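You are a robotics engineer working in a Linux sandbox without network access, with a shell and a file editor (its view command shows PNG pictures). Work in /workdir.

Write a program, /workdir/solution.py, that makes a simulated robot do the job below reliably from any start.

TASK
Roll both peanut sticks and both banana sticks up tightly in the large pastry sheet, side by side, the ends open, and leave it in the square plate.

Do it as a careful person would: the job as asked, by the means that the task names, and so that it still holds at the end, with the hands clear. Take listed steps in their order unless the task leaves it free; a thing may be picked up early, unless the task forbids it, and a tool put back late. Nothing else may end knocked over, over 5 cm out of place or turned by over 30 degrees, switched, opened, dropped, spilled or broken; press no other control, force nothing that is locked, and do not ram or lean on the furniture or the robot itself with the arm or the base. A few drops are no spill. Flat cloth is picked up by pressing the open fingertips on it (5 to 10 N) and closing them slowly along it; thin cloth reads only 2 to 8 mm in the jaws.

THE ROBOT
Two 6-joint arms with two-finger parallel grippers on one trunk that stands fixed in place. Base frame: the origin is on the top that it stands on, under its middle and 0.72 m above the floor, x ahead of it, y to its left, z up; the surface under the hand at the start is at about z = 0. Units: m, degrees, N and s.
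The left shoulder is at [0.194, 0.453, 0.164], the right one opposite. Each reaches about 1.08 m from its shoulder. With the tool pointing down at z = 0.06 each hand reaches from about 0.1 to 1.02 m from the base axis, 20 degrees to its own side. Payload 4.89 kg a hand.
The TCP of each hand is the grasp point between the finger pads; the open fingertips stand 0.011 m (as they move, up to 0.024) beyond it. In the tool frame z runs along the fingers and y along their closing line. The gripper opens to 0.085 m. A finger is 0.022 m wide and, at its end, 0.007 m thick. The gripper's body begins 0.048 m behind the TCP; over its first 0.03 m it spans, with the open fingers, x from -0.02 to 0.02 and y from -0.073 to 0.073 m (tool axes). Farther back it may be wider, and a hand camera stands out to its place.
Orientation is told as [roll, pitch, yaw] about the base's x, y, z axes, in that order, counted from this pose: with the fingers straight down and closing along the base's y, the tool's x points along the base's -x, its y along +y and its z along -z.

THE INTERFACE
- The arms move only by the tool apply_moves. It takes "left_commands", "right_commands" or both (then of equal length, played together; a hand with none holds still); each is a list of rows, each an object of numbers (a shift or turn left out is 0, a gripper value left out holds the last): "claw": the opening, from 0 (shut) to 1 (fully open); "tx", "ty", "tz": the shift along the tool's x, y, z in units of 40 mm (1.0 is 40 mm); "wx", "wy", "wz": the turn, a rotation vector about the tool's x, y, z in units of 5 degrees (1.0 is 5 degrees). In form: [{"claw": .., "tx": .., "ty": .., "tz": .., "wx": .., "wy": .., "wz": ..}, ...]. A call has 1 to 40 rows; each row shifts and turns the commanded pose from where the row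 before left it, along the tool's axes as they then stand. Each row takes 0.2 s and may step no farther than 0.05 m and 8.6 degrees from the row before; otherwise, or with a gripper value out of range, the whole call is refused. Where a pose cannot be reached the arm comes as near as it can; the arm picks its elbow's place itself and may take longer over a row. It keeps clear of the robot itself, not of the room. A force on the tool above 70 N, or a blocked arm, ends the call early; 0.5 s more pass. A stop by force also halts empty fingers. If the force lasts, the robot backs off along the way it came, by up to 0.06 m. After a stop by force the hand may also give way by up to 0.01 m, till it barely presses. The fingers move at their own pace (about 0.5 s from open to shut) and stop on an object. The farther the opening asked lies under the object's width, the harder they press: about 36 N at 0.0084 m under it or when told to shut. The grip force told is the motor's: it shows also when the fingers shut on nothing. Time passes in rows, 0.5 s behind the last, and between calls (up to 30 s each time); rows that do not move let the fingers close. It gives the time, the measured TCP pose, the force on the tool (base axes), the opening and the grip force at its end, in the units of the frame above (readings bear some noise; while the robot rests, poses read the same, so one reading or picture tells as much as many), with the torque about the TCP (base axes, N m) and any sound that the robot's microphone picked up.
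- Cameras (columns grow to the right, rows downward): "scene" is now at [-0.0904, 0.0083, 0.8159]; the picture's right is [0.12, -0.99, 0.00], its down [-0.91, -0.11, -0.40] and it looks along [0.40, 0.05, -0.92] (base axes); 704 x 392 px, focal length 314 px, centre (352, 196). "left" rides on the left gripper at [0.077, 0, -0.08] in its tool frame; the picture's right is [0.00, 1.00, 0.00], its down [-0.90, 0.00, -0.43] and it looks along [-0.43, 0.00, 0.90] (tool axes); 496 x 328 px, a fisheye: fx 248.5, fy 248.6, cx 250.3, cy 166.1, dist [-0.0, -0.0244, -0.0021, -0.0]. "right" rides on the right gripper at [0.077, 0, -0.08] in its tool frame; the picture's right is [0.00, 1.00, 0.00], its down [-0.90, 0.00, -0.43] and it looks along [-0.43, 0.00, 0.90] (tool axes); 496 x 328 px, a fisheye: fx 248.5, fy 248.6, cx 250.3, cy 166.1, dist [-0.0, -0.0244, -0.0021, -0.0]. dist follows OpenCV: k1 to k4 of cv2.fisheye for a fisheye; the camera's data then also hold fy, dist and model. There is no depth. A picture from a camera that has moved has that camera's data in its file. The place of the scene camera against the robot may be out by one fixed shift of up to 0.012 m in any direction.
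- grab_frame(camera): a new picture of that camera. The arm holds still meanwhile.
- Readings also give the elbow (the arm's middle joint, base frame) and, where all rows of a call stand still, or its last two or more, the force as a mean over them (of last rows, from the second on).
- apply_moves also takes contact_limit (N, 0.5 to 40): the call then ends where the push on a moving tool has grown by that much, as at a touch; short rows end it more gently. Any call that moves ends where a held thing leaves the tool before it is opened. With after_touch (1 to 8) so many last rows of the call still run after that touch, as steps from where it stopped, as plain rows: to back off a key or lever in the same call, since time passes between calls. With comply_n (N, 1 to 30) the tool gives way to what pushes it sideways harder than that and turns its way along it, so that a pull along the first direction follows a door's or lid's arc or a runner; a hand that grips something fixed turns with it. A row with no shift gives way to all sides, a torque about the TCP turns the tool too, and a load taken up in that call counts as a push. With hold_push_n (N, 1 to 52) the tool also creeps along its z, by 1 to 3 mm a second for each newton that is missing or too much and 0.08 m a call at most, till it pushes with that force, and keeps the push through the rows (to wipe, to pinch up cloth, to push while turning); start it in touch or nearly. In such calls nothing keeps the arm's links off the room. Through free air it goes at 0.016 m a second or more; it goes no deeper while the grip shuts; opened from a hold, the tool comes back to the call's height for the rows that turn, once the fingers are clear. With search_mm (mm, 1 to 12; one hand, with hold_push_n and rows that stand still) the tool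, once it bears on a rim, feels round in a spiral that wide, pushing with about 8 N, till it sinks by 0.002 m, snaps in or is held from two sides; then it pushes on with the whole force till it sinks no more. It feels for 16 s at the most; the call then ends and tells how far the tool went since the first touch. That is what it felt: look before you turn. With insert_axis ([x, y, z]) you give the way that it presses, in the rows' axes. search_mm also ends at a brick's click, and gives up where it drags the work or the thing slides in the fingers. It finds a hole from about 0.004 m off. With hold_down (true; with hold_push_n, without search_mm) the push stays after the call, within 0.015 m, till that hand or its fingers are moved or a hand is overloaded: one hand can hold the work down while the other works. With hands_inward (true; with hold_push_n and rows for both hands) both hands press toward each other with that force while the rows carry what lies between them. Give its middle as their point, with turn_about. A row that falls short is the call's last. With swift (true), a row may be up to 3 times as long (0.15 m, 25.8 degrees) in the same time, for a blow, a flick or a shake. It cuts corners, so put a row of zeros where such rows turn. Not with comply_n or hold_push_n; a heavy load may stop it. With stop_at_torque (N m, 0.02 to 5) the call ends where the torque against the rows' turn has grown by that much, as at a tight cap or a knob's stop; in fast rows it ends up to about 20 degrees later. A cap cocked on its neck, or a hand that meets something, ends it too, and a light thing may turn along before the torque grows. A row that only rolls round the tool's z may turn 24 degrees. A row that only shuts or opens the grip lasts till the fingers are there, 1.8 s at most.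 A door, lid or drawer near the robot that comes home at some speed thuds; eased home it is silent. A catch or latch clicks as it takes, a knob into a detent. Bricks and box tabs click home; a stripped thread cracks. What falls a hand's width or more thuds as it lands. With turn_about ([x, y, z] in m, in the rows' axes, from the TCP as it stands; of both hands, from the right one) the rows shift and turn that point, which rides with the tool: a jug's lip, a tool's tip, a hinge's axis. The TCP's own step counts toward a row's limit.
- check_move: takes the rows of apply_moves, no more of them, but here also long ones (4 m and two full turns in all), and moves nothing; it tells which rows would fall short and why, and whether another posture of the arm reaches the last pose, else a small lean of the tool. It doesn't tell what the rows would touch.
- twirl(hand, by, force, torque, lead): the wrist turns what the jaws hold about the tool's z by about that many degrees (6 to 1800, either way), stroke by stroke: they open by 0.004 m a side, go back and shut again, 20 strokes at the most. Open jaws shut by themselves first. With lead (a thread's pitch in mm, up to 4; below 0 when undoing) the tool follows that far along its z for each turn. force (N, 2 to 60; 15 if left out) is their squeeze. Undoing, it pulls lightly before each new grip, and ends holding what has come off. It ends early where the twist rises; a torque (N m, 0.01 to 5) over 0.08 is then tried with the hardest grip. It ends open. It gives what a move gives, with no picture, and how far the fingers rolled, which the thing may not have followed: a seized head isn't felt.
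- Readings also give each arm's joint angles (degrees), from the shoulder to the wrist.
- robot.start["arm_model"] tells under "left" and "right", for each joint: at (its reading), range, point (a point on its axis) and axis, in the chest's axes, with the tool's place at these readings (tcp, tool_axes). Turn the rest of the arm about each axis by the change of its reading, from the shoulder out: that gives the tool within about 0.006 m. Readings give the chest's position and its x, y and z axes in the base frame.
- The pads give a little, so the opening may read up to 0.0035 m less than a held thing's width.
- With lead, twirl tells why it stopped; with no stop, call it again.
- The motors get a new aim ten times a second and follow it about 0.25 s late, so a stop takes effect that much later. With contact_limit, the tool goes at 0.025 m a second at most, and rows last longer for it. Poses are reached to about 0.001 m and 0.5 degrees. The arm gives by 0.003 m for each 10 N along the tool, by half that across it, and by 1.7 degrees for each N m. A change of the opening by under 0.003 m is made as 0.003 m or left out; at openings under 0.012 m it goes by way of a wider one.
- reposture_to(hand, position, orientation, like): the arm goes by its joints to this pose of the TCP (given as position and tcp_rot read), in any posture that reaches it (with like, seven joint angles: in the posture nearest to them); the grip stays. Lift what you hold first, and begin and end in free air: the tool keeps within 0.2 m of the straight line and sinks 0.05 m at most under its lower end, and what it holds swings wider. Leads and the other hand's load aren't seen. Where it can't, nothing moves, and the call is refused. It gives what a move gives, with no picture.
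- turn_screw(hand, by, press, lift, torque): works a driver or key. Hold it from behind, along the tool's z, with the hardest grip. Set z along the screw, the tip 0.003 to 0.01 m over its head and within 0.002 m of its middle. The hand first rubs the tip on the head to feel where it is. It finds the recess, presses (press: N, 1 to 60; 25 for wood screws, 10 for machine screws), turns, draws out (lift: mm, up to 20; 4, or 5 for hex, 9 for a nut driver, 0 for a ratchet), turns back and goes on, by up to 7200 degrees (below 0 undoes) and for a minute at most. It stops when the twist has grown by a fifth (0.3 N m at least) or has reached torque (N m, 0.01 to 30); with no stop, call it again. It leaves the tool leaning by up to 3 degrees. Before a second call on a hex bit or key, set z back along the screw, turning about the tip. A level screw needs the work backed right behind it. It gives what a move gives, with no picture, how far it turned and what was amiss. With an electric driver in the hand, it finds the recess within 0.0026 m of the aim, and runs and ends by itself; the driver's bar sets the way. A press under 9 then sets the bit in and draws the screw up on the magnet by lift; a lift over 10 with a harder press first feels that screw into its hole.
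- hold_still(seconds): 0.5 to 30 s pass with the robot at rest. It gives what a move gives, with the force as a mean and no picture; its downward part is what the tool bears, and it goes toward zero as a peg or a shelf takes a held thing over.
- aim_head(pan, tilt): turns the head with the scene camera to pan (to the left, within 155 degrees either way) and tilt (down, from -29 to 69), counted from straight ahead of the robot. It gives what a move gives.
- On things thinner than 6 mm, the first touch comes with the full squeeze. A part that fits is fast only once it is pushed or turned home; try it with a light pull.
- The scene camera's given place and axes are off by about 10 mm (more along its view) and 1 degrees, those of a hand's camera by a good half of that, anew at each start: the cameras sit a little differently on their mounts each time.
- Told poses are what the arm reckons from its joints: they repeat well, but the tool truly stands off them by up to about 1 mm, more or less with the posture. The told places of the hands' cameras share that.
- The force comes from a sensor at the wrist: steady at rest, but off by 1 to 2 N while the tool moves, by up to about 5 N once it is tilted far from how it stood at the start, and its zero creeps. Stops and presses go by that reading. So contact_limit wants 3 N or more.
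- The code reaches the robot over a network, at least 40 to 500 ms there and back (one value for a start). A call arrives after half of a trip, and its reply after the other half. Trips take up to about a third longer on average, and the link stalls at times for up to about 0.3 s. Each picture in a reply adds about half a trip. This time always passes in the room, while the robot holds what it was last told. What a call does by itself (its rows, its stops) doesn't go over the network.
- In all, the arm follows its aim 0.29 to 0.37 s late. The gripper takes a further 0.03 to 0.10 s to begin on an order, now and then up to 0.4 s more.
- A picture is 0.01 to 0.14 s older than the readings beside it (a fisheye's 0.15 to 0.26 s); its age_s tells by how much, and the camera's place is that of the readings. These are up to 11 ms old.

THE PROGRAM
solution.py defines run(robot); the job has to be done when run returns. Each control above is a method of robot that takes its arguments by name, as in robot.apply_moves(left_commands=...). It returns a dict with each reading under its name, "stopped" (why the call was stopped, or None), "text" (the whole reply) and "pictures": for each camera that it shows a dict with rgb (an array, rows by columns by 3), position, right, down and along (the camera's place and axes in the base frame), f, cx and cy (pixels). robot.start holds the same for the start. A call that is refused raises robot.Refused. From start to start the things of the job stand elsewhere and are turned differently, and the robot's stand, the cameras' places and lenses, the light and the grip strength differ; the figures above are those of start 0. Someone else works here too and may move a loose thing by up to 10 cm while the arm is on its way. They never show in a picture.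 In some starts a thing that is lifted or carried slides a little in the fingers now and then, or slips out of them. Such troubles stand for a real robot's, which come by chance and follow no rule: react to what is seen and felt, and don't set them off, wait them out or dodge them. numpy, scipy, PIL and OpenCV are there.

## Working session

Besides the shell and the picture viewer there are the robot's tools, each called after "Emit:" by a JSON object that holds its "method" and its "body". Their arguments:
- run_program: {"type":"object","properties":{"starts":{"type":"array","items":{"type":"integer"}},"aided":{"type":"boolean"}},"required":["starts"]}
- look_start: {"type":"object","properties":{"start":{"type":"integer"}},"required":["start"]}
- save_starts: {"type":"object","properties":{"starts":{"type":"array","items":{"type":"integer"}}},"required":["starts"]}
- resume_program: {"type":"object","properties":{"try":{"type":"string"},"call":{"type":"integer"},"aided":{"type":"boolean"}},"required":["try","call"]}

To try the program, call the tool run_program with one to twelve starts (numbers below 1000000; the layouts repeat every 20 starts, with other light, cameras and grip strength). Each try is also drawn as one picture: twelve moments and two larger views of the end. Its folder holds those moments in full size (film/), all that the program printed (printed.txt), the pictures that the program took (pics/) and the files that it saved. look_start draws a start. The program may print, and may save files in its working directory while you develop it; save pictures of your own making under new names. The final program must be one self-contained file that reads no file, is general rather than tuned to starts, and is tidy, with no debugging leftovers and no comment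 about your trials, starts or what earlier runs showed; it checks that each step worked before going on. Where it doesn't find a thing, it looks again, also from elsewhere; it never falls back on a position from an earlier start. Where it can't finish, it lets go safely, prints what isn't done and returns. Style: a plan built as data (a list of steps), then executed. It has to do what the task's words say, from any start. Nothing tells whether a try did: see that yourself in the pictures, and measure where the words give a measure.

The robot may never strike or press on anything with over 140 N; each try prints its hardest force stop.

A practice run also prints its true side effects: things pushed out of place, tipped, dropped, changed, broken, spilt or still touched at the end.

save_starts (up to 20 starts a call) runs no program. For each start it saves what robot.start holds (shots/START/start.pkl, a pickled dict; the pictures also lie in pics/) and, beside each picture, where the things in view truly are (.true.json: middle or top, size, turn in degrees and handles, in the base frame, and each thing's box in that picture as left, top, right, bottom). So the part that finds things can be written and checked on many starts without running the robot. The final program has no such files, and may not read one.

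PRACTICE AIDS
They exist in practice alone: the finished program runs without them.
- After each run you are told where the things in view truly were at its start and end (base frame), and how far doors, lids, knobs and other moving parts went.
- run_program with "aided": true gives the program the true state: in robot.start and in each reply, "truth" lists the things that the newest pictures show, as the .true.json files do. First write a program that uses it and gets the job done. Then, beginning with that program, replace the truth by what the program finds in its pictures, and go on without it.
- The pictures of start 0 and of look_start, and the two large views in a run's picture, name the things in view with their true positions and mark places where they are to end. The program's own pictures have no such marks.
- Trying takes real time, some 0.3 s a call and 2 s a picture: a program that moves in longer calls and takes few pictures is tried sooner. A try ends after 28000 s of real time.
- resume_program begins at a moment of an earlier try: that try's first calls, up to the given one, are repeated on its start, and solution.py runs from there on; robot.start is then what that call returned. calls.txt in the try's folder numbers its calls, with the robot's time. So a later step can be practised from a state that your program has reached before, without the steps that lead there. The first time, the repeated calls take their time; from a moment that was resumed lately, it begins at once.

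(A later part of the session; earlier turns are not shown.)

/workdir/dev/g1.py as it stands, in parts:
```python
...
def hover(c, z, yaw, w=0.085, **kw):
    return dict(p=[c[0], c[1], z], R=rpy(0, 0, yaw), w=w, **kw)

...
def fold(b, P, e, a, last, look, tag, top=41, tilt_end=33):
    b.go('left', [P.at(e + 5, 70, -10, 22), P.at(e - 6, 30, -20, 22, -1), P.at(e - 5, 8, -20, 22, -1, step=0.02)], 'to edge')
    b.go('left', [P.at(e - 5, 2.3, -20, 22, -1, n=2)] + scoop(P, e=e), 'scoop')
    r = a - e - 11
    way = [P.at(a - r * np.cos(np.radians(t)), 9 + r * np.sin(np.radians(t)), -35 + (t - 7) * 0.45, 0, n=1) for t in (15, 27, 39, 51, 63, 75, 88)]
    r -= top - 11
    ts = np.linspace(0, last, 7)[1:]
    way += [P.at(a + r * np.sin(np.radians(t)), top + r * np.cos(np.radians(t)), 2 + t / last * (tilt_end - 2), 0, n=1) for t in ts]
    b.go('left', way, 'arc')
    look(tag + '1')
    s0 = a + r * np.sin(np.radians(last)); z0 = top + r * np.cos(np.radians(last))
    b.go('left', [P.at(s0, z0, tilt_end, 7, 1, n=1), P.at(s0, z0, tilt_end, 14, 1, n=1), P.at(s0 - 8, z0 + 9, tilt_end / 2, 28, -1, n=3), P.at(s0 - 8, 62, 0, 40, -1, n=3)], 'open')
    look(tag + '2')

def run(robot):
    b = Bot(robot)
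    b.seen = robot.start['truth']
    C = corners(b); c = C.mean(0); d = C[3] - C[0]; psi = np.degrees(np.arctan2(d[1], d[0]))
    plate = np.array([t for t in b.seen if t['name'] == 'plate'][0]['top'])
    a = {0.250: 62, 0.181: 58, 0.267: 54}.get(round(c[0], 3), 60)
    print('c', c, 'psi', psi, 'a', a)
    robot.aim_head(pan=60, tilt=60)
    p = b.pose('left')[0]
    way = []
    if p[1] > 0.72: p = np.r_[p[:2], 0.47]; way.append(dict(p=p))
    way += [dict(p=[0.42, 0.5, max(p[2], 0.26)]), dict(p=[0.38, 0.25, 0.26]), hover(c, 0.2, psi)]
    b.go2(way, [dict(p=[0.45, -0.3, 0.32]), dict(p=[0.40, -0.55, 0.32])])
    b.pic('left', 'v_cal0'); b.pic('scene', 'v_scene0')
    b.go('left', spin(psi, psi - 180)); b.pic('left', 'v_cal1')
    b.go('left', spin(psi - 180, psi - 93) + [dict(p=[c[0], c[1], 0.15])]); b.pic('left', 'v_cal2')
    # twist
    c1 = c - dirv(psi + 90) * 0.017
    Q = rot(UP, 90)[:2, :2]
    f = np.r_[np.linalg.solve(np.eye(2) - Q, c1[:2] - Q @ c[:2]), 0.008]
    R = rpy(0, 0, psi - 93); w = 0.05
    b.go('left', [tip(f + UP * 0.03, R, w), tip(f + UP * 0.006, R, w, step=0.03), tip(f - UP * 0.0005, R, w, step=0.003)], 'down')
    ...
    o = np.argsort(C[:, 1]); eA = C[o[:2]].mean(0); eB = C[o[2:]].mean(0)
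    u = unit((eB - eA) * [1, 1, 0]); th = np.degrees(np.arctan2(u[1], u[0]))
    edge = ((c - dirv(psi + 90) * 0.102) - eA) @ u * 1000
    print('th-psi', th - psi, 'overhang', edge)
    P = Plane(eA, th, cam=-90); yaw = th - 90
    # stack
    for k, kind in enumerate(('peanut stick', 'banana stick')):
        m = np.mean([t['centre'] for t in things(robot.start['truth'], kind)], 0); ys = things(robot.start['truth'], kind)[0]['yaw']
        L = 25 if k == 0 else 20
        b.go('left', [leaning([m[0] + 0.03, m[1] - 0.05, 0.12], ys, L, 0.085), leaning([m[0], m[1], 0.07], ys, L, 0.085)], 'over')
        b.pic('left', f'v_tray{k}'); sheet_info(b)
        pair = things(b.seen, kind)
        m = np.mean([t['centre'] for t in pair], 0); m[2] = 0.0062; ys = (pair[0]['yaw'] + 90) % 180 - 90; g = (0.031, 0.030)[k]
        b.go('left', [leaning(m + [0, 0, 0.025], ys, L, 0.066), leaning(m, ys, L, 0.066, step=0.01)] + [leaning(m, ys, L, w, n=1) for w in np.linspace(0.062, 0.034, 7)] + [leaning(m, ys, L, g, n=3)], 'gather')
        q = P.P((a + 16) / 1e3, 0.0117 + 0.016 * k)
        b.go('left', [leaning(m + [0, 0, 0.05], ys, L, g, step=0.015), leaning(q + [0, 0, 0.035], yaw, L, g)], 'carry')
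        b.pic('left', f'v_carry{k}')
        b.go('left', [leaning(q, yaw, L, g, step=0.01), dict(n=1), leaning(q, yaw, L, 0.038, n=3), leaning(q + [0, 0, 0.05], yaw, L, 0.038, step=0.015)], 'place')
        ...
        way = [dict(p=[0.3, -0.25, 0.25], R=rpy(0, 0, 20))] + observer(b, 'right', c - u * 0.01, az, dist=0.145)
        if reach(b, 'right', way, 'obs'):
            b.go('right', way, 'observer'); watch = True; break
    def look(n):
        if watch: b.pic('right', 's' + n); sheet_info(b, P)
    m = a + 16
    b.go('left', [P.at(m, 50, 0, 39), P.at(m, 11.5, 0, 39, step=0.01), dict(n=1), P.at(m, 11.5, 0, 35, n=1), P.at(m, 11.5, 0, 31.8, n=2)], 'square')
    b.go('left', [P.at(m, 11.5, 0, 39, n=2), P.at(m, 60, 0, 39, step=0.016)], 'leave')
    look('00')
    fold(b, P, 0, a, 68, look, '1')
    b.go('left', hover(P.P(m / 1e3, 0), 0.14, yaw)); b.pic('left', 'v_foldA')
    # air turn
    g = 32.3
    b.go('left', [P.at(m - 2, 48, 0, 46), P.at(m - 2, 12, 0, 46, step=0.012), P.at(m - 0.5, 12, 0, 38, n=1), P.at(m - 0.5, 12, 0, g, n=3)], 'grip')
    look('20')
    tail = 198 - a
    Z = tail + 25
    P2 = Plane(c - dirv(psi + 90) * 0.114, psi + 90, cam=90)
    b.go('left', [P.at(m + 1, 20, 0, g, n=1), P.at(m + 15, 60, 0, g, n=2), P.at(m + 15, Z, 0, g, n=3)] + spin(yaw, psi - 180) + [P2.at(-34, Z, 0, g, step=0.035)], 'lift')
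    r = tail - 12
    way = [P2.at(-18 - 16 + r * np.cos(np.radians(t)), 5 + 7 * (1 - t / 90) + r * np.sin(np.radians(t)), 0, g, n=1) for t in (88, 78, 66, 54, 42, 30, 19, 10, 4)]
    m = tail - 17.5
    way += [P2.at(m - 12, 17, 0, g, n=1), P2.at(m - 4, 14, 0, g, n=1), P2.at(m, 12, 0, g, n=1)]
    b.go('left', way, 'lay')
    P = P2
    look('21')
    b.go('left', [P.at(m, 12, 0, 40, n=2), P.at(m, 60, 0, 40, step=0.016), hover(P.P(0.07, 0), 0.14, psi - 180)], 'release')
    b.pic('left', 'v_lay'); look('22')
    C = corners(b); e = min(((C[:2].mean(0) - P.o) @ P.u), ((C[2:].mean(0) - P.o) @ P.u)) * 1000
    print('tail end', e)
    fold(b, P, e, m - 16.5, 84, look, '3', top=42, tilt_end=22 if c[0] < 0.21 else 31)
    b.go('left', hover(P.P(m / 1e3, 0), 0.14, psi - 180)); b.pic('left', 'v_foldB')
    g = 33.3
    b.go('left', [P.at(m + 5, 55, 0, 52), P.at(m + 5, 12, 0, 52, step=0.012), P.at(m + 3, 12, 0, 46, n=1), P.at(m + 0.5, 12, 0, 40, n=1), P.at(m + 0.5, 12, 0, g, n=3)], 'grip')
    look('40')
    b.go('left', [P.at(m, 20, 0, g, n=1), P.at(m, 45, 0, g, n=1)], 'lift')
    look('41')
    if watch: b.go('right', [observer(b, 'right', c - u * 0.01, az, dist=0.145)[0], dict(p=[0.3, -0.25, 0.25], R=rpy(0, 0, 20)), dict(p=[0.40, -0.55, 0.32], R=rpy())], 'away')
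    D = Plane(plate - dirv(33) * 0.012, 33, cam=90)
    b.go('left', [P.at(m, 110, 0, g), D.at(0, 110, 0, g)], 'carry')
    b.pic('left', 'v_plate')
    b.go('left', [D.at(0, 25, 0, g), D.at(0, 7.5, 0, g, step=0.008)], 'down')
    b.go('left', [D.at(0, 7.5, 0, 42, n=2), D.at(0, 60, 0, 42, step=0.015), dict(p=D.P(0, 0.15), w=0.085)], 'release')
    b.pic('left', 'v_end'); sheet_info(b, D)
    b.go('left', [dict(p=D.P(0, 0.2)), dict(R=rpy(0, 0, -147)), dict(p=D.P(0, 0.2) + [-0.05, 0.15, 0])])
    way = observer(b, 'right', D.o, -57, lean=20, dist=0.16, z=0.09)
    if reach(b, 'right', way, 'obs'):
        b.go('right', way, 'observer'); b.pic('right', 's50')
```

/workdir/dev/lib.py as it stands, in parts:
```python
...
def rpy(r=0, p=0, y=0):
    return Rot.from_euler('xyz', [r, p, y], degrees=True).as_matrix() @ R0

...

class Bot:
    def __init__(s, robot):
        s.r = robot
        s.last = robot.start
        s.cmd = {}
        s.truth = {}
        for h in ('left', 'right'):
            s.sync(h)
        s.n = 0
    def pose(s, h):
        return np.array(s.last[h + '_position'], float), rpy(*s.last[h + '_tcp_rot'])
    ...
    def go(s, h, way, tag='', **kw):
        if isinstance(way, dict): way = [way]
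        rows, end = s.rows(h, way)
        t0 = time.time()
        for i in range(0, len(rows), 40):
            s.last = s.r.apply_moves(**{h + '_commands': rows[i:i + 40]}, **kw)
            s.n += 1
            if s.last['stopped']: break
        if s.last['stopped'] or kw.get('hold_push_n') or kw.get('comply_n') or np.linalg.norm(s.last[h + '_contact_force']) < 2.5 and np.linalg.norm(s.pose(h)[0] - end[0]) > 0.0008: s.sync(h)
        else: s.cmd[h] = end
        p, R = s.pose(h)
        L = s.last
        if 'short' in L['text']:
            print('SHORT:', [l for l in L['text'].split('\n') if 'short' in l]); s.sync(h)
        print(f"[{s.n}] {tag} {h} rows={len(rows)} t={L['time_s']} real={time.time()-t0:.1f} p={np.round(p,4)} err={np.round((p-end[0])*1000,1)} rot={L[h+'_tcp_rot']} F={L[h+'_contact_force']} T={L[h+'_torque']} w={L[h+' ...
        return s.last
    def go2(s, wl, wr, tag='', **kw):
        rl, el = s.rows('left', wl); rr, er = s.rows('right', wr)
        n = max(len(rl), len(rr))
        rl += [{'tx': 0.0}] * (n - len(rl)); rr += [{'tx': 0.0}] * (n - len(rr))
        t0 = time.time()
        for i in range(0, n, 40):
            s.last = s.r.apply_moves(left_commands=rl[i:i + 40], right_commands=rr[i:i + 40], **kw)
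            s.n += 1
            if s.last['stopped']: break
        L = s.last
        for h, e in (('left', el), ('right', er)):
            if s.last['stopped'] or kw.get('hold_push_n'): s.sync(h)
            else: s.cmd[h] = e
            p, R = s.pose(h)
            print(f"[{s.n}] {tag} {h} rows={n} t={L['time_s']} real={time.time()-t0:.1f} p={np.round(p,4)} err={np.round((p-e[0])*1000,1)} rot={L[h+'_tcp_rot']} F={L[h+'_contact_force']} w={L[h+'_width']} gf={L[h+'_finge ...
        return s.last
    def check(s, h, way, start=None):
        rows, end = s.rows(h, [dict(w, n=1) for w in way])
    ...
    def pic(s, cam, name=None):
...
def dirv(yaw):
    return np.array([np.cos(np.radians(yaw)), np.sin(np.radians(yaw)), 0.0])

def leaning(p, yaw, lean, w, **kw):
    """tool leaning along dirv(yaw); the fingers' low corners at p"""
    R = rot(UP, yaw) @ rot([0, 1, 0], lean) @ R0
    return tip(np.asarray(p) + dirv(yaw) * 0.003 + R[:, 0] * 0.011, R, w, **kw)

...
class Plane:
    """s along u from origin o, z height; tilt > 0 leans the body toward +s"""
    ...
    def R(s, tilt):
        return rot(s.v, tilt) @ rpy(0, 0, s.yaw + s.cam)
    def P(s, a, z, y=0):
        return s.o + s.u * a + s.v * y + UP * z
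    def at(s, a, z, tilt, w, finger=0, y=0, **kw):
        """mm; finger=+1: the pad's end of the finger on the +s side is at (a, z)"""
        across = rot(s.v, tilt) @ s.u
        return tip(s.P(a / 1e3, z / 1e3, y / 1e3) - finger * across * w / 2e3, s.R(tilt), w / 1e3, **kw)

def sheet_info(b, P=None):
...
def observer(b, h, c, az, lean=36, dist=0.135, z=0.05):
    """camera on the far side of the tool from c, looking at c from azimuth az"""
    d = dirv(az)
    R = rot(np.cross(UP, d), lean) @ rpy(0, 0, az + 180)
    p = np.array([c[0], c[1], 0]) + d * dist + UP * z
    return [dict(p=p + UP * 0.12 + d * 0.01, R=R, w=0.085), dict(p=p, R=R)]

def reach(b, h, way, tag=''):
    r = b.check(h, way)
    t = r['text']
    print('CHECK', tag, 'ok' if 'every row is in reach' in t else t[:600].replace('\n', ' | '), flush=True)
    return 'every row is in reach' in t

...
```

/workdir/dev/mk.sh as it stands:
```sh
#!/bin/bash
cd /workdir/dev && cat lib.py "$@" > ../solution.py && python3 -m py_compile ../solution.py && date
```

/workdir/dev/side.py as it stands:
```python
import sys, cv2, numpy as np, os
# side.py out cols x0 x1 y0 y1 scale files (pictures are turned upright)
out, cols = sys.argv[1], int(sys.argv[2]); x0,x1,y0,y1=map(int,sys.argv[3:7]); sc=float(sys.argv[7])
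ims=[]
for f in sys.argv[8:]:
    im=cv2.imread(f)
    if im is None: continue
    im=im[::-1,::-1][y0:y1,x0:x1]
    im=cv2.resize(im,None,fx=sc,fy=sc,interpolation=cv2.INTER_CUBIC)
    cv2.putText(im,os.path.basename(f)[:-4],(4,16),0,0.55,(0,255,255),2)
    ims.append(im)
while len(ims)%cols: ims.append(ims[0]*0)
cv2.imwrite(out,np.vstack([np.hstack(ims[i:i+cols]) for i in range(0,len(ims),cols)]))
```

```bash
cd /workdir; cat > dev/log.sh <<'E'
#!/bin/bash
sed -E 's/ T=\[[^]]*\]//; s/ rows=[0-9]+//; s/ left//; s/; the commanded pose.*//' "$1"/printed.txt | cut -c1-${2:-210}
E
chmod +x dev/log.sh; dev/log.sh runs/023_start3 | head -75; echo; dev/log.sh runs/023_start0 | head -48; echo;  dev/log.sh runs/023_start1 300 | head -5
```

```text
c [0.25  0.001 0.008] psi 0.8680514497455434 a 62
[1]  t=6.2 real=4.3 p=[0.2491 0.0012 0.2   ] err=[-0.9  0.2  0. ] rot=[0.1, 0.1, 0.6] F=[0.5, -0.3, 0.1] w=0.0851 gf=0.1 stop=None
[1]  right t=6.2 real=4.3 p=[ 0.4006 -0.5494  0.3201] err=[0.6 0.6 0.1] rot=[0.0, 0.0, 0.0] F=[1.0, 0.4, 0.4] w=0.0851 gf=0.0 stop=None
[4]  t=8.8 real=2.4 p=[0.2494 0.0013 0.1999] err=[-0.6  0.3 -0.1] rot=[-0.1, 0.1, -179.1] F=[0.3, 0.0, 0.6] w=0.0851 gf=0.1 
[6]  t=10.9 real=2.1 p=[0.2497 0.0008 0.1497] err=[-0.3 -0.2 -0.3] rot=[-0.1, 0.0, -92.1] F=[0.3, -0.4, 0.1] w=0.0851 gf=0.1 
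[8] down t=13.2 real=9.0 p=[ 0.2585 -0.007   0.0299] err=[-0.1  0.4  1.4] rot=[0.0, -0.1, -92.2] F=[0.1, 0.7, 7.1] w=0.0503 gf=0.0 
[9] press t=14.3 real=11.4 p=[ 0.2585 -0.0071  0.0299] err=[-0.1  0.3  1.4] rot=[0.0, 0.0, -92.2] F=[-0.4, 0.7, 4.7] w=0.0503 gf=0.4 
[10] twist t=17.4 real=37.0 p=[ 0.2586 -0.0082  0.0303] err=[ 0.1 -1.1  0.4] rot=[0.0, 0.0, 4.1] F=[0.6, 0.8, 6.6] w=0.0503 gf=0.8 
[11] up t=19.1 real=6.6 p=[0.2494 0.0028 0.1686] err=[-0.6  1.8 -1.4] rot=[-0.2, -0.1, 1.1] F=[0.5, -0.3, 0.1] w=0.0851 gf=0.1 
    sheet [[188, -116, 6], [313, -114, 6], [311, 84, 8], [186, 82, 8]] top 0.009 open 1.0
     [('p', 235, 275, 12, 3.0, 0), ('p', 237, 234, 12, 3.0, 0), ('b', 240, 193, 12, 3.0, 0), ('b', 242, 152, 12, 3.0, 0)]
th-psi 89.71067411586222 overhang 14.000433401424019
[13] over t=21.6 real=2.4 p=[0.2338 0.2532 0.0849] err=[ 0.3 -1.2  0.7] rot=[0.0, 25.0, 3.1] F=[1.6, -0.6, -0.4] w=0.0851 gf=0.0 
    sheet [[188, -116, 6], [313, -114, 6], [311, 84, 8], [186, 82, 8]] top 0.009 open 1.0
     [('p', 235, 275, 12, 3.0, 0), ('p', 237, 234, 12, 3.0, 0), ('b', 240, 193, 12, 3.0, 0), ('b', 242, 152, 12, 3.0, 0)]
[15] gather t=25.6 real=5.9 p=[0.2389 0.2557 0.0317] err=[-0.1  1.  -0.6] rot=[0.2, 25.3, 3.0] F=[1.1, -0.6, -0.9] w=0.0326 gf=4.4 
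[16] carry t=28.7 real=6.7 p=[ 0.2513 -0.0377  0.0725] err=[-1.4 -0.7 -0.3] rot=[0.4, 24.9, 0.8] F=[0.6, -0.5, -0.9] w=0.0326 gf=5.0 
[18] place t=32.2 real=8.4 p=[ 0.253  -0.0358  0.0869] err=[ 0.6  1.2 -0.2] rot=[-0.4, 24.7, 0.6] F=[1.1, -0.6, -0.8] w=0.0381 gf=0.1 
[19]  t=33.7 real=1.7 p=[ 0.2502 -0.0377  0.1309] err=[ 0.5 -0.7  0.9] rot=[0.1, 0.2, 0.3] F=[0.0, -0.2, 0.0] w=0.0851 gf=0.0 
    sheet [[0, 63, 6], [0, -63, 6], [197, -62, 8], [198, 63, 8]] top 0.009 open 1.0
     [('p', 86, -2, 17, -1.0, 0), ('p', 69, -2, 17, -1.0, 0), ('b', 308, 7, 12, 3.0, 0), ('b', 267, 6, 12, 3.0, 0)]
[21] over t=36.0 real=2.4 p=[0.237  0.1726 0.0829] err=[-0.3  0.3 -0.8] rot=[-0.3, 20.1, 2.9] F=[0.9, -0.8, 0.1] w=0.0851 gf=0.1 
    sheet [[188, -116, 6], [313, -114, 6], [311, 83, 8], [186, 82, 8]] top 0.009 open 1.0
     [('p', 252, -29, 17, -1.0, 0), ('p', 252, -46, 17, -1.0, 0), ('b', 240, 193, 12, 3.0, 0), ('b', 242, 152, 12, 3.0, 0)]
[23] gather t=40.7 real=6.8 p=[0.2418 0.1719 0.0318] err=[ 0.  -0.6 -0.4] rot=[0.4, 20.0, 3.0] F=[0.7, -0.9, 0.3] w=0.0314 gf=2.9 
[24] carry t=43.4 real=6.0 p=[ 0.2508 -0.0373  0.0875] err=[ 0.3 -0.3 -1.2] rot=[0.4, 20.0, 0.9] F=[0.6, -0.6, -1.1] w=0.0314 gf=2.9 
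[26] place t=46.9 real=5.9 p=[ 0.2502 -0.037   0.103 ] err=[ 0.  -0.   0.1] rot=[-0.5, 19.9, 0.1] F=[1.0, -0.9, -0.6] w=0.0385 gf=0.0 
[27]  t=48.3 real=1.7 p=[ 0.2498 -0.0376  0.1305] err=[ 0.1 -0.6  0.5] rot=[-0.3, 0.0, 0.3] F=[0.3, -0.5, 0.5] w=0.0851 gf=0.1 
    sheet [[0, 63, 6], [0, -63, 6], [197, -62, 8], [198, 63, 8]] top 0.009 open 1.0
     [('p', 86, -2, 16, -1.0, 1), ('p', 69, -2, 16, -1.0, 1), ('b', 86, 2, 33, 0.0, 1), ('b', 70, 2, 33, 0.0, 1)]
CHECK obs ok
[30] observer right t=53.4 real=5.3 p=[ 0.1219 -0.0773  0.0501] err=[-0.2 -0.2  0.1] rot=[0.0, -36.0, 28.2] F=[-1.1, 0.9, 1.6] w=0.0851 gf=0.1 
[31] square t=56.4 real=9.8 p=[ 0.2494 -0.0372  0.0347] err=[-0.3 -0.2 -0.3] rot=[-0.1, 0.0, 0.3] F=[0.5, -0.5, -0.6] w=0.0329 gf=1.3 
[32] leave t=58.6 real=5.7 p=[ 0.2493 -0.0371  0.0824] err=[-0.4 -0.1 -0.3] rot=[-0.1, 0.0, 0.3] F=[0.4, -0.3, 0.0] w=0.0396 gf=0.0 
    sheet [[0, 63, 6], [0, -63, 6], [197, -62, 8], [198, 63, 8]] top 0.009 open 1.0
     [('p', 86, -4, 17, 0.0, 0), ('p', 69, -2, 17, 0.0, 0), ('b', 86, 0, 33, 1.0, 0), ('b', 69, 2, 33, 1.0, 0)]
[34] to edge t=60.7 real=2.7 p=[ 0.2501 -0.1182  0.0343] err=[-0.4 -0.2 -0.3] rot=[19.8, -0.2, 0.3] F=[-0.2, 0.6, 0.5] w=0.0226 gf=0.1 
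[35] scoop t=64.2 real=25.5 p=[ 0.2497 -0.1173  0.0358] err=[-0.8 -0.3 -0.2] rot=[34.9, 0.0, 0.2] F=[-0.3, 1.3, 0.0] w=0.0011 gf=38.5 
[36] arc t=67.5 real=56.0 p=[ 0.2498 -0.0203  0.07  ] err=[ 0.3 -0.   0.7] rot=[-33.2, -0.1, 0.8] F=[0.3, -1.9, 0.3] w=0.0011 gf=38.5 
    sheet [[87, 61, 63], [86, -61, 61], [197, -62, 8], [198, 63, 8]] top 0.063 open 0.72
     [('p', 87, -4, 17, 0.0, 3), ('p', 70, -2, 17, 0.0, 4), ('b', 88, 0, 33, 0.0, 4), ('b', 71, 2, 33, 0.0, 4)]
[38] open t=70.0 real=13.9 p=[ 0.2491 -0.0221  0.0847] err=[-0.5 -0.6  0.1] rot=[0.0, 0.1, 0.8] F=[0.7, -0.8, -0.2] w=0.0396 gf=0.1 
    sheet [[89, 61, 43], [86, -62, 41], [197, -62, 8], [198, 63, 8]] top 0.045 open 0.75
     [('p', 86, -4, 17, 0.0, 0), ('p', 70, -2, 17, 0.0, 0), ('b', 86, 0, 33, 0.0, 0), ('b', 70, 2, 33, 0.0, 0)]
[40]  t=71.3 real=1.3 p=[ 0.2497 -0.0372  0.1405] err=[-0.  -0.2  0.5] rot=[0.0, 0.1, 0.9] F=[0.2, -1.3, 0.1] w=0.0851 gf=0.0 
[42] grip t=74.3 real=25.6 p=[ 0.25   -0.038   0.0351] err=[ 0.3 -0.5 -0.4] rot=[-0.1, -0.2, 0.9] F=[0.2, -0.1, -0.4] w=0.0337 gf=4.4 
    sheet [[90, 62, 41], [90, -61, 41], [197, -62, 8], [198, 63, 8]] top 0.046 open 0.72
     [('p', 86, -4, 17, 1.0, 2), ('p', 69, -2, 18, 1.0, 2), ('b', 86, 0, 34, 1.0, 1), ('b', 69, 2, 35, 1.0, 1)]
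[44] lift t=78.9 real=57.7 p=[ 0.2521 -0.1478  0.1842] err=[-0.1 -0.8 -0.3] rot=[-0.1, -0.2, -178.7] F=[0.3, 0.2, -1.0] w=0.0337 gf=4.7 
[45] lay t=82.0 real=39.2 p=[0.2515 0.0061 0.0354] err=[ 1.6  0.6 -0.1] rot=[0.3, 0.3, -179.2] F=[-0.6, -0.7, -0.9] w=0.034 gf=6.0 
    sheet [[115, -66, 62], [113, 58, 57], [-4, 57, 6], [-3, -68, 7]] top 0.062 open 0.73
     [('p', 111, 3, 19, -179.0, 12), ('p', 126, 1, 24, -179.0, 12), ('b', 111, 0, 36, -179.0, 8), ('b', 127, -3, 40, -179.0, 8)]
[47] release t=84.3 real=23.4 p=[ 0.2501 -0.0435  0.1403] err=[-0.6 -0.5  0.3] rot=[-0.3, 0.3, -179.2] F=[0.3, 0.0, 0.1] w=0.0851 gf=0.0 
    sheet [[118, -66, 46], [116, 56, 45], [-4, 57, 6], [-3, -68, 7]] top 0.046 open 0.77
     [('p', 111, 2, 17, -180.0, 0), ('p', 128, 1, 17, 180.0, 0), ('b', 113, -2, 33, -180.0, 0), ('b', 129, -3, 33, -180.0, 0)]
tail end -3.6001384997755626
[50] to edge t=86.7 real=3.8 p=[ 0.2516 -0.12    0.0351] err=[-0.2 -0.4  0.5] rot=[-19.7, -0.3, -179.2] F=[0.2, 0.2, 0.5] w=0.0215 gf=0.0 
[51] scoop t=90.2 real=31.8 p=[ 0.252  -0.1188  0.0368] err=[ 0.2 -0.2  0.8] rot=[-34.8, -0.4, -179.1] F=[-1.2, 1.9, -0.3] w=0.0011 gf=38.6 
[52] arc t=93.6 real=53.4 p=[0.249  0.0647 0.0691] err=[-0.  -0.1 -0.4] rot=[30.8, 0.0, -179.2] F=[0.2, -1.7, 0.6] w=0.0007 gf=39.1 
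    sheet [[117, -66, 42], [116, 56, 43], [172, 55, 50], [166, -61, 25]] top 0.051 open 0.39
     [('p', 111, 2, 17, -180.0, 0), ('p', 128, 1, 17, 180.0, 0), ('b', 113, -2, 33, -180.0, 0), ('b', 129, -3, 33, -180.0, 0)]
[54] open t=96.1 real=27.3 p=[0.2492 0.0635 0.0848] err=[ 0.2 -0.7  0.2] rot=[-0.1, 0.2, -179.1] F=[0.0, -0.3, -0.4] w=0.04 gf=0.1 
    sheet [[117, -66, 44], [116, 57, 44], [151, 55, 11], [150, -66, 12]] top 0.046 open 0.31
     [('p', 111, 2, 17, -180.0, 0), ('p', 128, 1, 17, 180.0, 0), ('b', 113, -2, 33, -180.0, 0), ('b', 129, -3, 33, -180.0, 0)]
[56]  t=97.5 real=4.1 p=[0.2498 0.0047 0.1393] err=[-0.1 -0.8 -0.7] rot=[-0.2, 0.3, -179.1] F=[0.2, -0.2, -0.4] w=0.0851 gf=0.0 
[58] grip t=101.2 real=38.0 p=[0.2492 0.006  0.035 ] err=[-0.7  0.  -0.4] rot=[-0.1, -0.4, -179.1] F=[0.1, -0.4, 0.0] w=0.0348 gf=11.0 
    sheet [[112, -66, 44], [111, 58, 44], [141, 57, 12], [144, -65, 13]] top 0.046 open 0.24
     [('p', 111, 2, 18, -179.0, 1), ('p', 127, 1, 17, -179.0, 1), ('b', 111, -1, 34, -179.0, 0), ('b', 127, -3, 34, -179.0, 1)]
[60] lift t=102.5 real=16.0 p=[0.25   0.0056 0.0692] err=[0.1 0.1 0.8] rot=[0.2, 0.1, -179.1] F=[-0.1, -0.2, -1.1] w=0.0348 gf=11.0 
    sheet [[112, -67, 79], [111, 57, 77], [140, 56, 45], [142, -66, 47]] top 0.08 open 0.23
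     [('p', 110, 1, 52, -179.0, 1), ('p', 127, 0, 51, -179.0, 1), ('b', 110, -2, 68, -179.0, 1), ('b', 127, -3, 68, -179.0, 1)]
[62] away right t=107.4 real=69.8 p=[ 0.3996 -0.5497  0.3202] err=[-0.4  0.3  0.2] rot=[0.0, -0.2, 0.2] F=[0.5, 1.0, -0.1] w=0.0851 gf=0.1 
SHORT: ['left hand out of reach, approached as far as the arm can: row 9 (row 9: joint 6 at its end (1 is at the shoulder); short by 0.037 m and 8.0 degrees)']
[63] carry t=109.9 real=34.3 p=[ 0.4145 -0.1564  0.1336] err=[-55.4  51.1   0.2] rot=[-0.3, -0.1, 137.6] F=[-0.2, -0.6, -1.1] w=0.0348 gf=10.8 
SHORT: ['left hand out of reach, approached as far as the arm can: row 1 (row 1: joint 6 at its end (1 is at the shoulder); short by 0.029 m and 5.0 degrees)']

c [0.18125 0.062   0.008  ] psi 6.945967620762811 a 58
[1]  t=7.2 real=5.4 p=[0.1808 0.062  0.1994] err=[-0.5  0.  -0.6] rot=[0.3, -0.2, 7.1] F=[0.1, 0.1, 0.0] w=0.0851 gf=0.0 stop=None
[1]  right t=7.2 real=5.4 p=[ 0.3994 -0.5496  0.3209] err=[-0.6  0.4  0.9] rot=[0.0, 0.0, 0.0] F=[-0.2, -0.6, 0.0] w=0.0851 gf=0.1 stop=None
[4]  t=9.8 real=2.5 p=[0.1805 0.0617 0.2004] err=[-0.8 -0.3  0.4] rot=[0.0, -0.1, -173.1] F=[-0.5, -0.2, 0.4] w=0.0851 gf=0.0 
[6]  t=11.9 real=2.1 p=[0.182  0.0622 0.1494] err=[ 0.8  0.2 -0.6] rot=[0.0, -0.1, -86.0] F=[-0.4, -0.4, -0.2] w=0.0851 gf=0.0 
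[8] down t=14.1 real=8.7 p=[0.1916 0.0552 0.0301] err=[0.9 0.6 1.6] rot=[0.0, -0.2, -86.0] F=[-0.6, -0.2, 2.3] w=0.0504 gf=0.1 
[9] press t=15.2 real=11.1 p=[0.1917 0.055  0.03  ] err=[ 0.1 -0.2 -0.1] rot=[0.1, 0.2, -86.1] F=[-0.8, 0.7, 6.5] w=0.0508 gf=0.7 
[10] twist t=18.3 real=34.4 p=[0.1912 0.0544 0.0301] err=[-0.5 -0.6  0.1] rot=[-0.1, -0.1, 10.1] F=[1.6, -0.7, 5.3] w=0.0504 gf=0.1 
[11] up t=20.0 real=7.7 p=[0.1811 0.0629 0.1676] err=[-0.1  0.9 -2.4] rot=[-0.1, 0.1, 7.5] F=[-0.2, -0.3, -0.7] w=0.0851 gf=0.1 
    sheet [[141, -63, 3], [264, -42, 7], [229, 153, 8], [106, 131, 8]] top 0.009 open 1.0
     [('p', 193, 344, 12, 0.0, 0), ('p', 193, 303, 12, 0.0, 0), ('b', 193, 262, 12, 0.0, 0), ('b', 193, 221, 12, 0.0, 0)]
th-psi 93.25515272549747 overhang 14.618030358063454
SHORT: ["left hand out of reach, approached as far as the arm can: row 8 (row 8: the arm would meet the robot's body; short by 0.007 m and 0.0 degrees)"]
[13] over t=22.5 real=2.4 p=[0.1947 0.3181 0.0891] err=[ 4.2 -5.4  4.9] rot=[-0.3, 25.3, -0.4] F=[0.0, -0.2, -0.2] w=0.0851 gf=0.1 
    sheet [[141, -63, 3], [264, -42, 7], [229, 153, 8], [106, 131, 8]] top 0.009 open 1.0
     [('p', 193, 344, 12, 0.0, 0), ('p', 193, 303, 12, 0.0, 0), ('b', 193, 262, 12, 0.0, 0), ('b', 193, 221, 12, 0.0, 0)]
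SHORT: ["left hand out of reach, approached as far as the arm can: row 1 (row 1: the arm would meet the robot's body; short by 0.038 m and 0.0 degrees)"]
[15] gather t=24.1 real=1.6 p=[0.1947 0.3181 0.089 ] err=[-1.3 -5.4 56.7] rot=[-0.1, 25.3, -0.4] F=[-0.1, -0.2, 0.0] w=0.0665 gf=0.1 
SHORT: ["left hand out of reach, approached as far as the arm can: row 1 (row 1: the arm would meet the robot's body; short by 0.009 m and 0.0 degrees)"]
[16] carry t=25.7 real=1.6 p=[0.1947 0.3181 0.089 ] err=[  2.3 297.2  16.2] rot=[-0.1, 25.3, -0.4] F=[-0.1, -0.2, -0.1] w=0.0311 gf=0.1 
[18] place t=34.6 real=13.4 p=[0.1924 0.0209 0.0862] err=[ 0.4  0.1 -0.9] rot=[0.5, 24.9, 10.7] F=[0.1, -0.7, -0.5] w=0.0385 gf=0.0 
[19]  t=36.0 real=1.8 p=[0.1895 0.0207 0.13  ] err=[0.1 0.4 0. ] rot=[-0.3, -0.1, 10.1] F=[-0.2, -0.3, -0.4] w=0.0851 gf=0.0 
    sheet [[1, 62, 3], [-1, -62, 7], [198, -62, 8], [198, 62, 8]] top 0.009 open 1.0
     [('p', 392, -61, 12, 0.0, 0), ('p', 352, -54, 12, 0.0, 0), ('b', 311, -46, 12, 0.0, 0), ('b', 271, -39, 12, 0.0, 0)]
[21] over t=38.3 real=1.9 p=[0.1899 0.2414 0.0822] err=[ 0.6 -0.1 -1.5] rot=[-0.6, 19.9, -0.5] F=[-0.3, -0.2, -0.3] w=0.0851 gf=0.0 
    sheet [[141, -63, 3], [264, -42, 7], [229, 153, 8], [106, 131, 8]] top 0.009 open 1.0
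     [('p', 193, 344, 12, 0.0, 0), ('p', 193, 303, 12, 0.0, 0), ('b', 193, 262, 12, 0.0, 0), ('b', 193, 221, 12, 0.0, 0)]
[23] gather t=42.5 real=6.1 p=[0.1942 0.2414 0.0322] err=[ 0.4 -0.1 -0. ] rot=[0.4, 20.2, 0.3] F=[0.2, -0.3, -1.1] w=0.0311 gf=2.4 
[24] carry t=45.2 real=6.1 p=[0.1899 0.02   0.0876] err=[-0.3 -0.5 -1.1] rot=[0.7, 19.8, 10.6] F=[0.1, -0.4, -0.6] w=0.0311 gf=3.1 
[26] place t=48.7 real=8.4 p=[0.1906 0.0213 0.103 ] err=[0.7 0.9 0.1] rot=[-0.3, 19.9, 9.8] F=[0.3, -0.2, -0.7] w=0.0381 gf=0.1 
[27]  t=50.0 real=1.6 p=[0.1897 0.0194 0.1307] err=[ 0.3 -0.9  0.7] rot=[0.0, 0.1, 10.4] F=[-0.6, -0.3, -0.9] w=0.0847 gf=0.0 
    sheet [[1, 62, 3], [-1, -62, 7], [198, -62, 8], [198, 62, 8]] top 0.009 open 1.0
     [('p', 392, -61, 12, 0.0, 0), ('p', 352, -54, 12, 0.0, 0), ('b', 83, 0, 17, 11.0, 0), ('b', 66, 0, 17, 11.0, 0)]
CHECK obs right hand would fall short: row 2, 3 (row 2: the arm would meet the robot's body; short by 0.03 m and 3.0 degrees; no clear posture reaches the last pose from here)
CHECK obs right hand would fall short: row 3 (row 3: the arm would meet the robot's body; short by 0.119 m and 0.0 degrees; no clear posture reaches the last pose from here)
CHECK obs right hand would fall short: row 3 (row 3: the arm would meet the robot's body; short by 0.075 m and 0.0 degrees; no clear posture reaches the last pose from here; it does with the tool turned by [-7.
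[32] square t=53.6 real=11.2 p=[0.1894 0.0206 0.0341] err=[ 0.   0.3 -0.9] rot=[0.1, 0.2, 10.4] F=[-0.6, 0.0, -0.1] w=0.0325 gf=0.5 
[33] leave t=55.5 real=6.1 p=[0.189  0.0209 0.0826] err=[-0.4  0.6 -0.1] rot=[0.0, 0.2, 9.9] F=[-0.2, -0.4, -1.0] w=0.0395 gf=0.0 
[34] to edge t=57.4 real=2.9 p=[ 0.2025 -0.055   0.035 ] err=[-0.5  0.4  0.4] rot=[20.0, 0.1, 9.9] F=[-0.5, 0.9, 0.8] w=0.0224 gf=0.0 
[35] scoop t=60.9 real=22.2 p=[ 0.2027 -0.0539  0.0363] err=[-0.2  0.6  0.3] rot=[35.2, -0.1, 9.9] F=[-0.7, 2.0, 1.6] w=0.001 gf=35.9 
[36] arc t=64.2 real=49.3 p=[0.1869 0.0339 0.0678] err=[-0.2  0.7 -0. ] rot=[-33.0, -0.2, 10.0] F=[-0.5, -1.2, -1.0] w=0.001 gf=36.1 
[37] open t=66.5 real=9.4 p=[0.1866 0.0325 0.0852] err=[-0.7  0.6  0.6] rot=[-0.1, -0.1, 9.8] F=[-0.3, -0.2, -0.9] w=0.0399 gf=0.0 
[38]  t=67.6 real=1.5 p=[0.1896 0.0199 0.1393] err=[ 0.2 -0.4 -0.7] rot=[-0.1, 0.1, 10.4] F=[-0.2, 0.0, -0.5] w=0.0847 gf=0.2 
[40] grip t=70.8 real=25.2 p=[0.1898 0.0202 0.0358] err=[0.3 0.4 0.3] rot=[0.1, 0.2, 10.4] F=[-0.5, -0.1, -0.3] w=0.0333 gf=1.9 
[41] lift t=75.3 real=51.1 p=[ 0.1996 -0.0856  0.1884] err=[ 0.5 -0.7 -0.1] rot=[-0.3, -0.1, -173.1] F=[0.0, -0.1, -0.7] w=0.0333 gf=1.4 
[42] lay t=78.4 real=35.0 p=[0.1804 0.0704 0.0358] err=[ 0.2 -0.   0.3] rot=[0.3, 0.3, -173.0] F=[0.2, -0.7, -1.0] w=0.0333 gf=1.3 
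[43] release t=80.7 real=22.9 p=[0.1862 0.019  0.14  ] err=[-0.4  0.7  0. ] rot=[0.2, 0.2, -173.0] F=[-0.4, -0.2, -0.6] w=0.0851 gf=0.2 
tail end 13.68836722404025

c [0.267 0.051 0.008] psi 1.4465556865739149 a 54
[1]  t=3.6 real=2.1 p=[0.3463 0.9185 0.2516] err=[ 79.3 867.5  51.6] rot=[3.1, 0.1, 0.2] F=[-0.7, 0.5, -0.9] w=0.0821 gf=4.2 stop=stopped in row 4 (left hand): the force on the tool passed its limit at 105 N (the readings are from after the stop)
[1]  right t=3.6 real=2.1 p=[ 0.3996 -0.0349  0.3247] err=[-4.000e-01  5.151e+02  4.700e+00] rot=[0.0, 0.1, 0.0] F=[0.3, 0.0, 0.3] w=0.0853 gf=0.0 stop=stopped in row 4 (left hand): the force on the tool passed its limit at 105 N (the readings are from after the stop)
SHORT: ['left hand out of reach, approached as far as the arm can: row 5 (row 5: joint 6 at its end (1 is at the shoulder); short by 0.001 m and 9.0 degrees)']
[4]  t=7.2 real=2.4 p=[0.3477 0.9172 0.2525] err=[ 1.4 -1.3  0.9] rot=[-0.1, -1.4, -101.9] F=[-0.8, 1.0, 0.3] w=0.0789 gf=0.1 
```

```bash
cd /workdir; python3 dev/side.py view/s.png 4 150 330 20 140 2.2 runs/023_start3/s??.png
```

```text
(no output)
```

View /workdir/view/s.png

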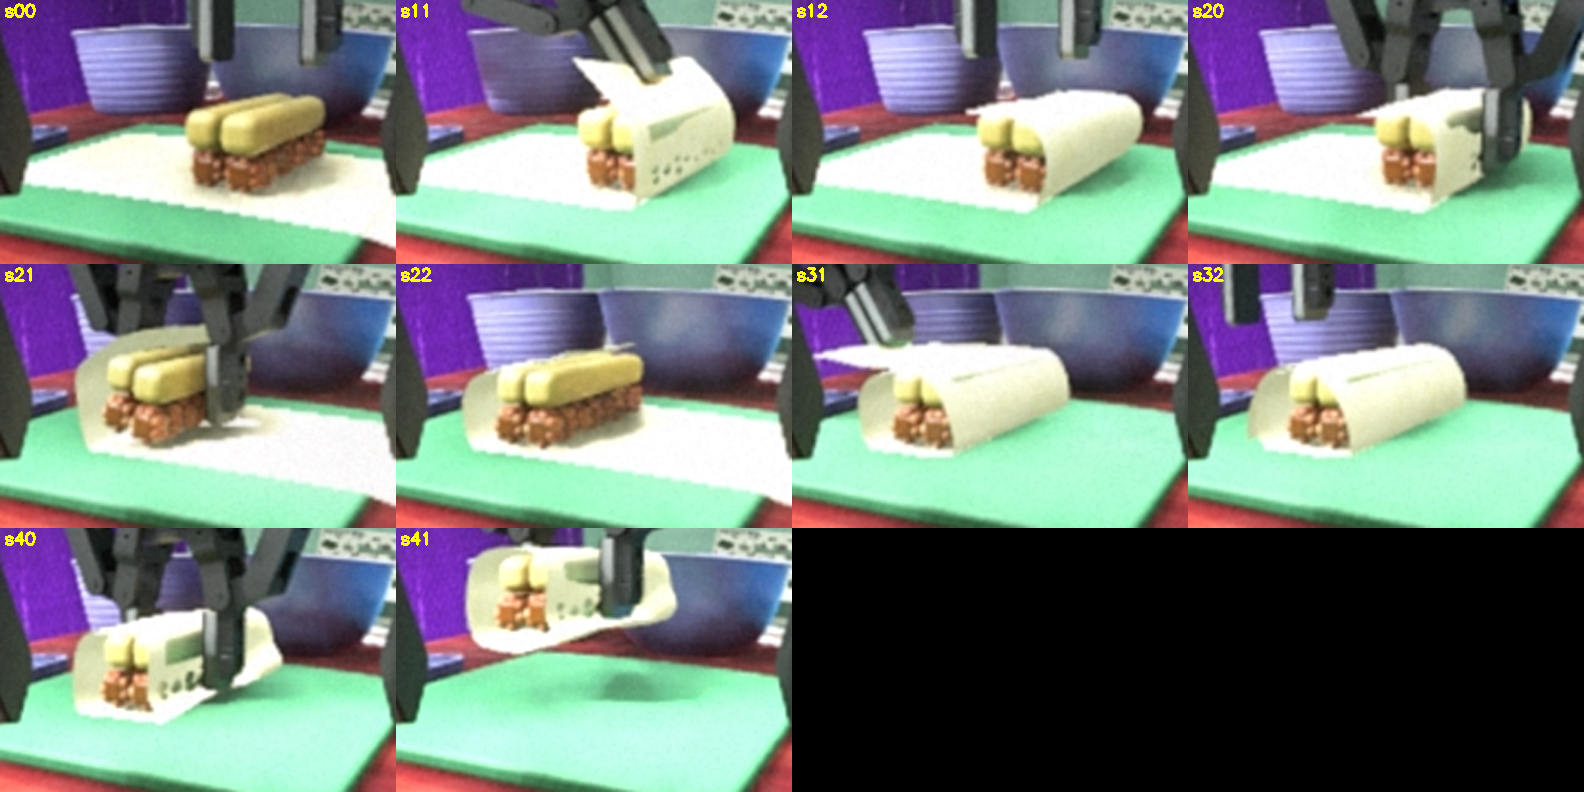

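```bash
cd /workdir/dev; python3 - <<'E'
s=open('g1.py').read()
s=s.replace("""    a = {0.250: 62, 0.181: 58, 0.267: 54}.get(round(c[0], 3), 60)
""","""    LAY = [(.181,.062),(.267,.051),(.248,0),(.25,.001),(.199,.058),(.249,.034),(.244,.005),(.184,.05),(.246,.063),(.235,-.003),(.25,.043),(.243,.052),(.269,.002),(.221,-.03),(.203,-.035),(.235,-.013),(.256,.012),(.249,.003),(.235,-.007),(.251,-.006)]
    lay = int(np.argmin(np.linalg.norm(np.array(LAY) - c[:2], axis=1)))
    a = {0: 70, 1: 54, 2: 56, 4: 76, 5: 58, 6: 72, 8: 74, 9: 66, 10: 52, 11: 68, 13: 64, 15: 60}.get(lay, 72)
""")
s=s.replace("""    if p[1] > 0.72: p = np.r_[p[:2], 0.47]; way.append(dict(p=p))
""","""    if p[1] > 0.72:
        p = p + [0, 0.07 * (p[2] < 0.38), 0]; way.append(dict(p=p))
        p = np.r_[p[:2], 0.47]; way.append(dict(p=p))
""")
s=s.replace("""        L = 25 if k == 0 else 20
""","""        for L in (20, 28, 36, 44):
            if reach(b, 'left', [leaning([m[0], m[1] + 0.005, 0.07], ys, L, 0.085), leaning([m[0], m[1] + 0.005, 0.006], ys, L, 0.085)], f'lean {L}'): break
""")
s=s.replace("""    g = 33.3
""","""    if watch: b.go('right', [observer(b, 'right', c - u * 0.01, az, dist=0.145)[0], dict(p=[0.3, -0.25, 0.25], R=rpy(0, 0, 20)), dict(p=[0.40, -0.55, 0.32], R=rpy())], 'away')
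    g = 33.6
""")
i=s.index("    look('40')")
s=s[:i]+"""    D = Plane(plate - dirv(33) * 0.012, 213, cam=90)
    b.go('left', [P.at(m, 20, 0, g, n=1), P.at(m, 100, 0, g, n=3), dict(R=D.R(0), deg=23), D.at(0, 100, 0, g)], 'carry')
    b.pic('left', 'v_plate')
    b.go('left', [D.at(0, 25, 0, g), D.at(0, 7.5, 0, g, step=0.008)], 'down')
    b.go('left', [D.at(0, 7.5, 0, 42, n=2), D.at(0, 60, 0, 42, step=0.015), dict(p=D.P(0, 0.15), w=0.085)], 'release')
    b.pic('left', 'v_end'); sheet_info(b, D)
    way = observer(b, 'left', D.o, 123, lean=25, dist=0.13, z=0.11)[1:]
    if reach(b, 'left', way, 'obs'):
        b.go('left', way, 'observer'); b.pic('left', 's50'); sheet_info(b, D)
"""
s=s.replace("""    look('20')
""","").replace("    look('00')\n","").replace("    look(tag + '1')\n","")
s=s.replace("""    print('c', c, 'psi', psi, 'a', a)""","""    print('layout', lay, 'c', c, 'psi', psi, 'a', a)""")
s=s.replace("def run(robot):","def run(robot):\n    try: job(robot)\n    except Halt as e: print('HALT', e)\n\ndef job(robot):")
s=s.replace("""    b.go('left', hover(P.P(m / 1e3, 0), 0.14, yaw)); b.pic('left', 'v_foldA')""","""    b.go('left', hover(P.P(m / 1e3, 0), 0.14, yaw)); b.pic('left', 'v_foldA'); sheet_info(b, P)""")
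s=s.replace("""b.pic('left', 'v_lay'); look('22')""","""b.pic('left', 'v_lay'); sheet_info(b, P); look('22')""")
s=s.replace("""b.pic('left', 'v_foldB')""","""b.pic('left', 'v_foldB'); sheet_info(b, P)""")
s=s.replace("""        if watch: b.pic('right', 's' + n); sheet_info(b, P)""","""        if watch: b.pic('right', 's' + n); n == '21' and sheet_info(b, P)""")
open('g2.py','w').write(s)
l=open('lib.py').read()
if 'class Halt' not in l:
    l=l.replace("class Bot:","class Halt(Exception): pass\n\nclass Bot:")
    l=l.replace("""{L['stopped'] or ''}", flush=True)
        return s.last""","""{L['stopped'] or ''}", flush=True)
        if 'short by' in L['text'] or 'its limit' in (L['stopped'] or '') or 'blocked' in (L['stopped'] or ''): raise Halt(tag)
        return s.last""")
    l=l.replace("""stop={L['stopped']}", flush=True)
""","""stop={L['stopped']}", flush=True)
        if 'short by' in L['text'] or L['stopped']: raise Halt(L['text'])
""")
    open('lib.py','w').write(l)
E
./mk.sh g2.py
```

```text
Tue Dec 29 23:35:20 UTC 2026
```

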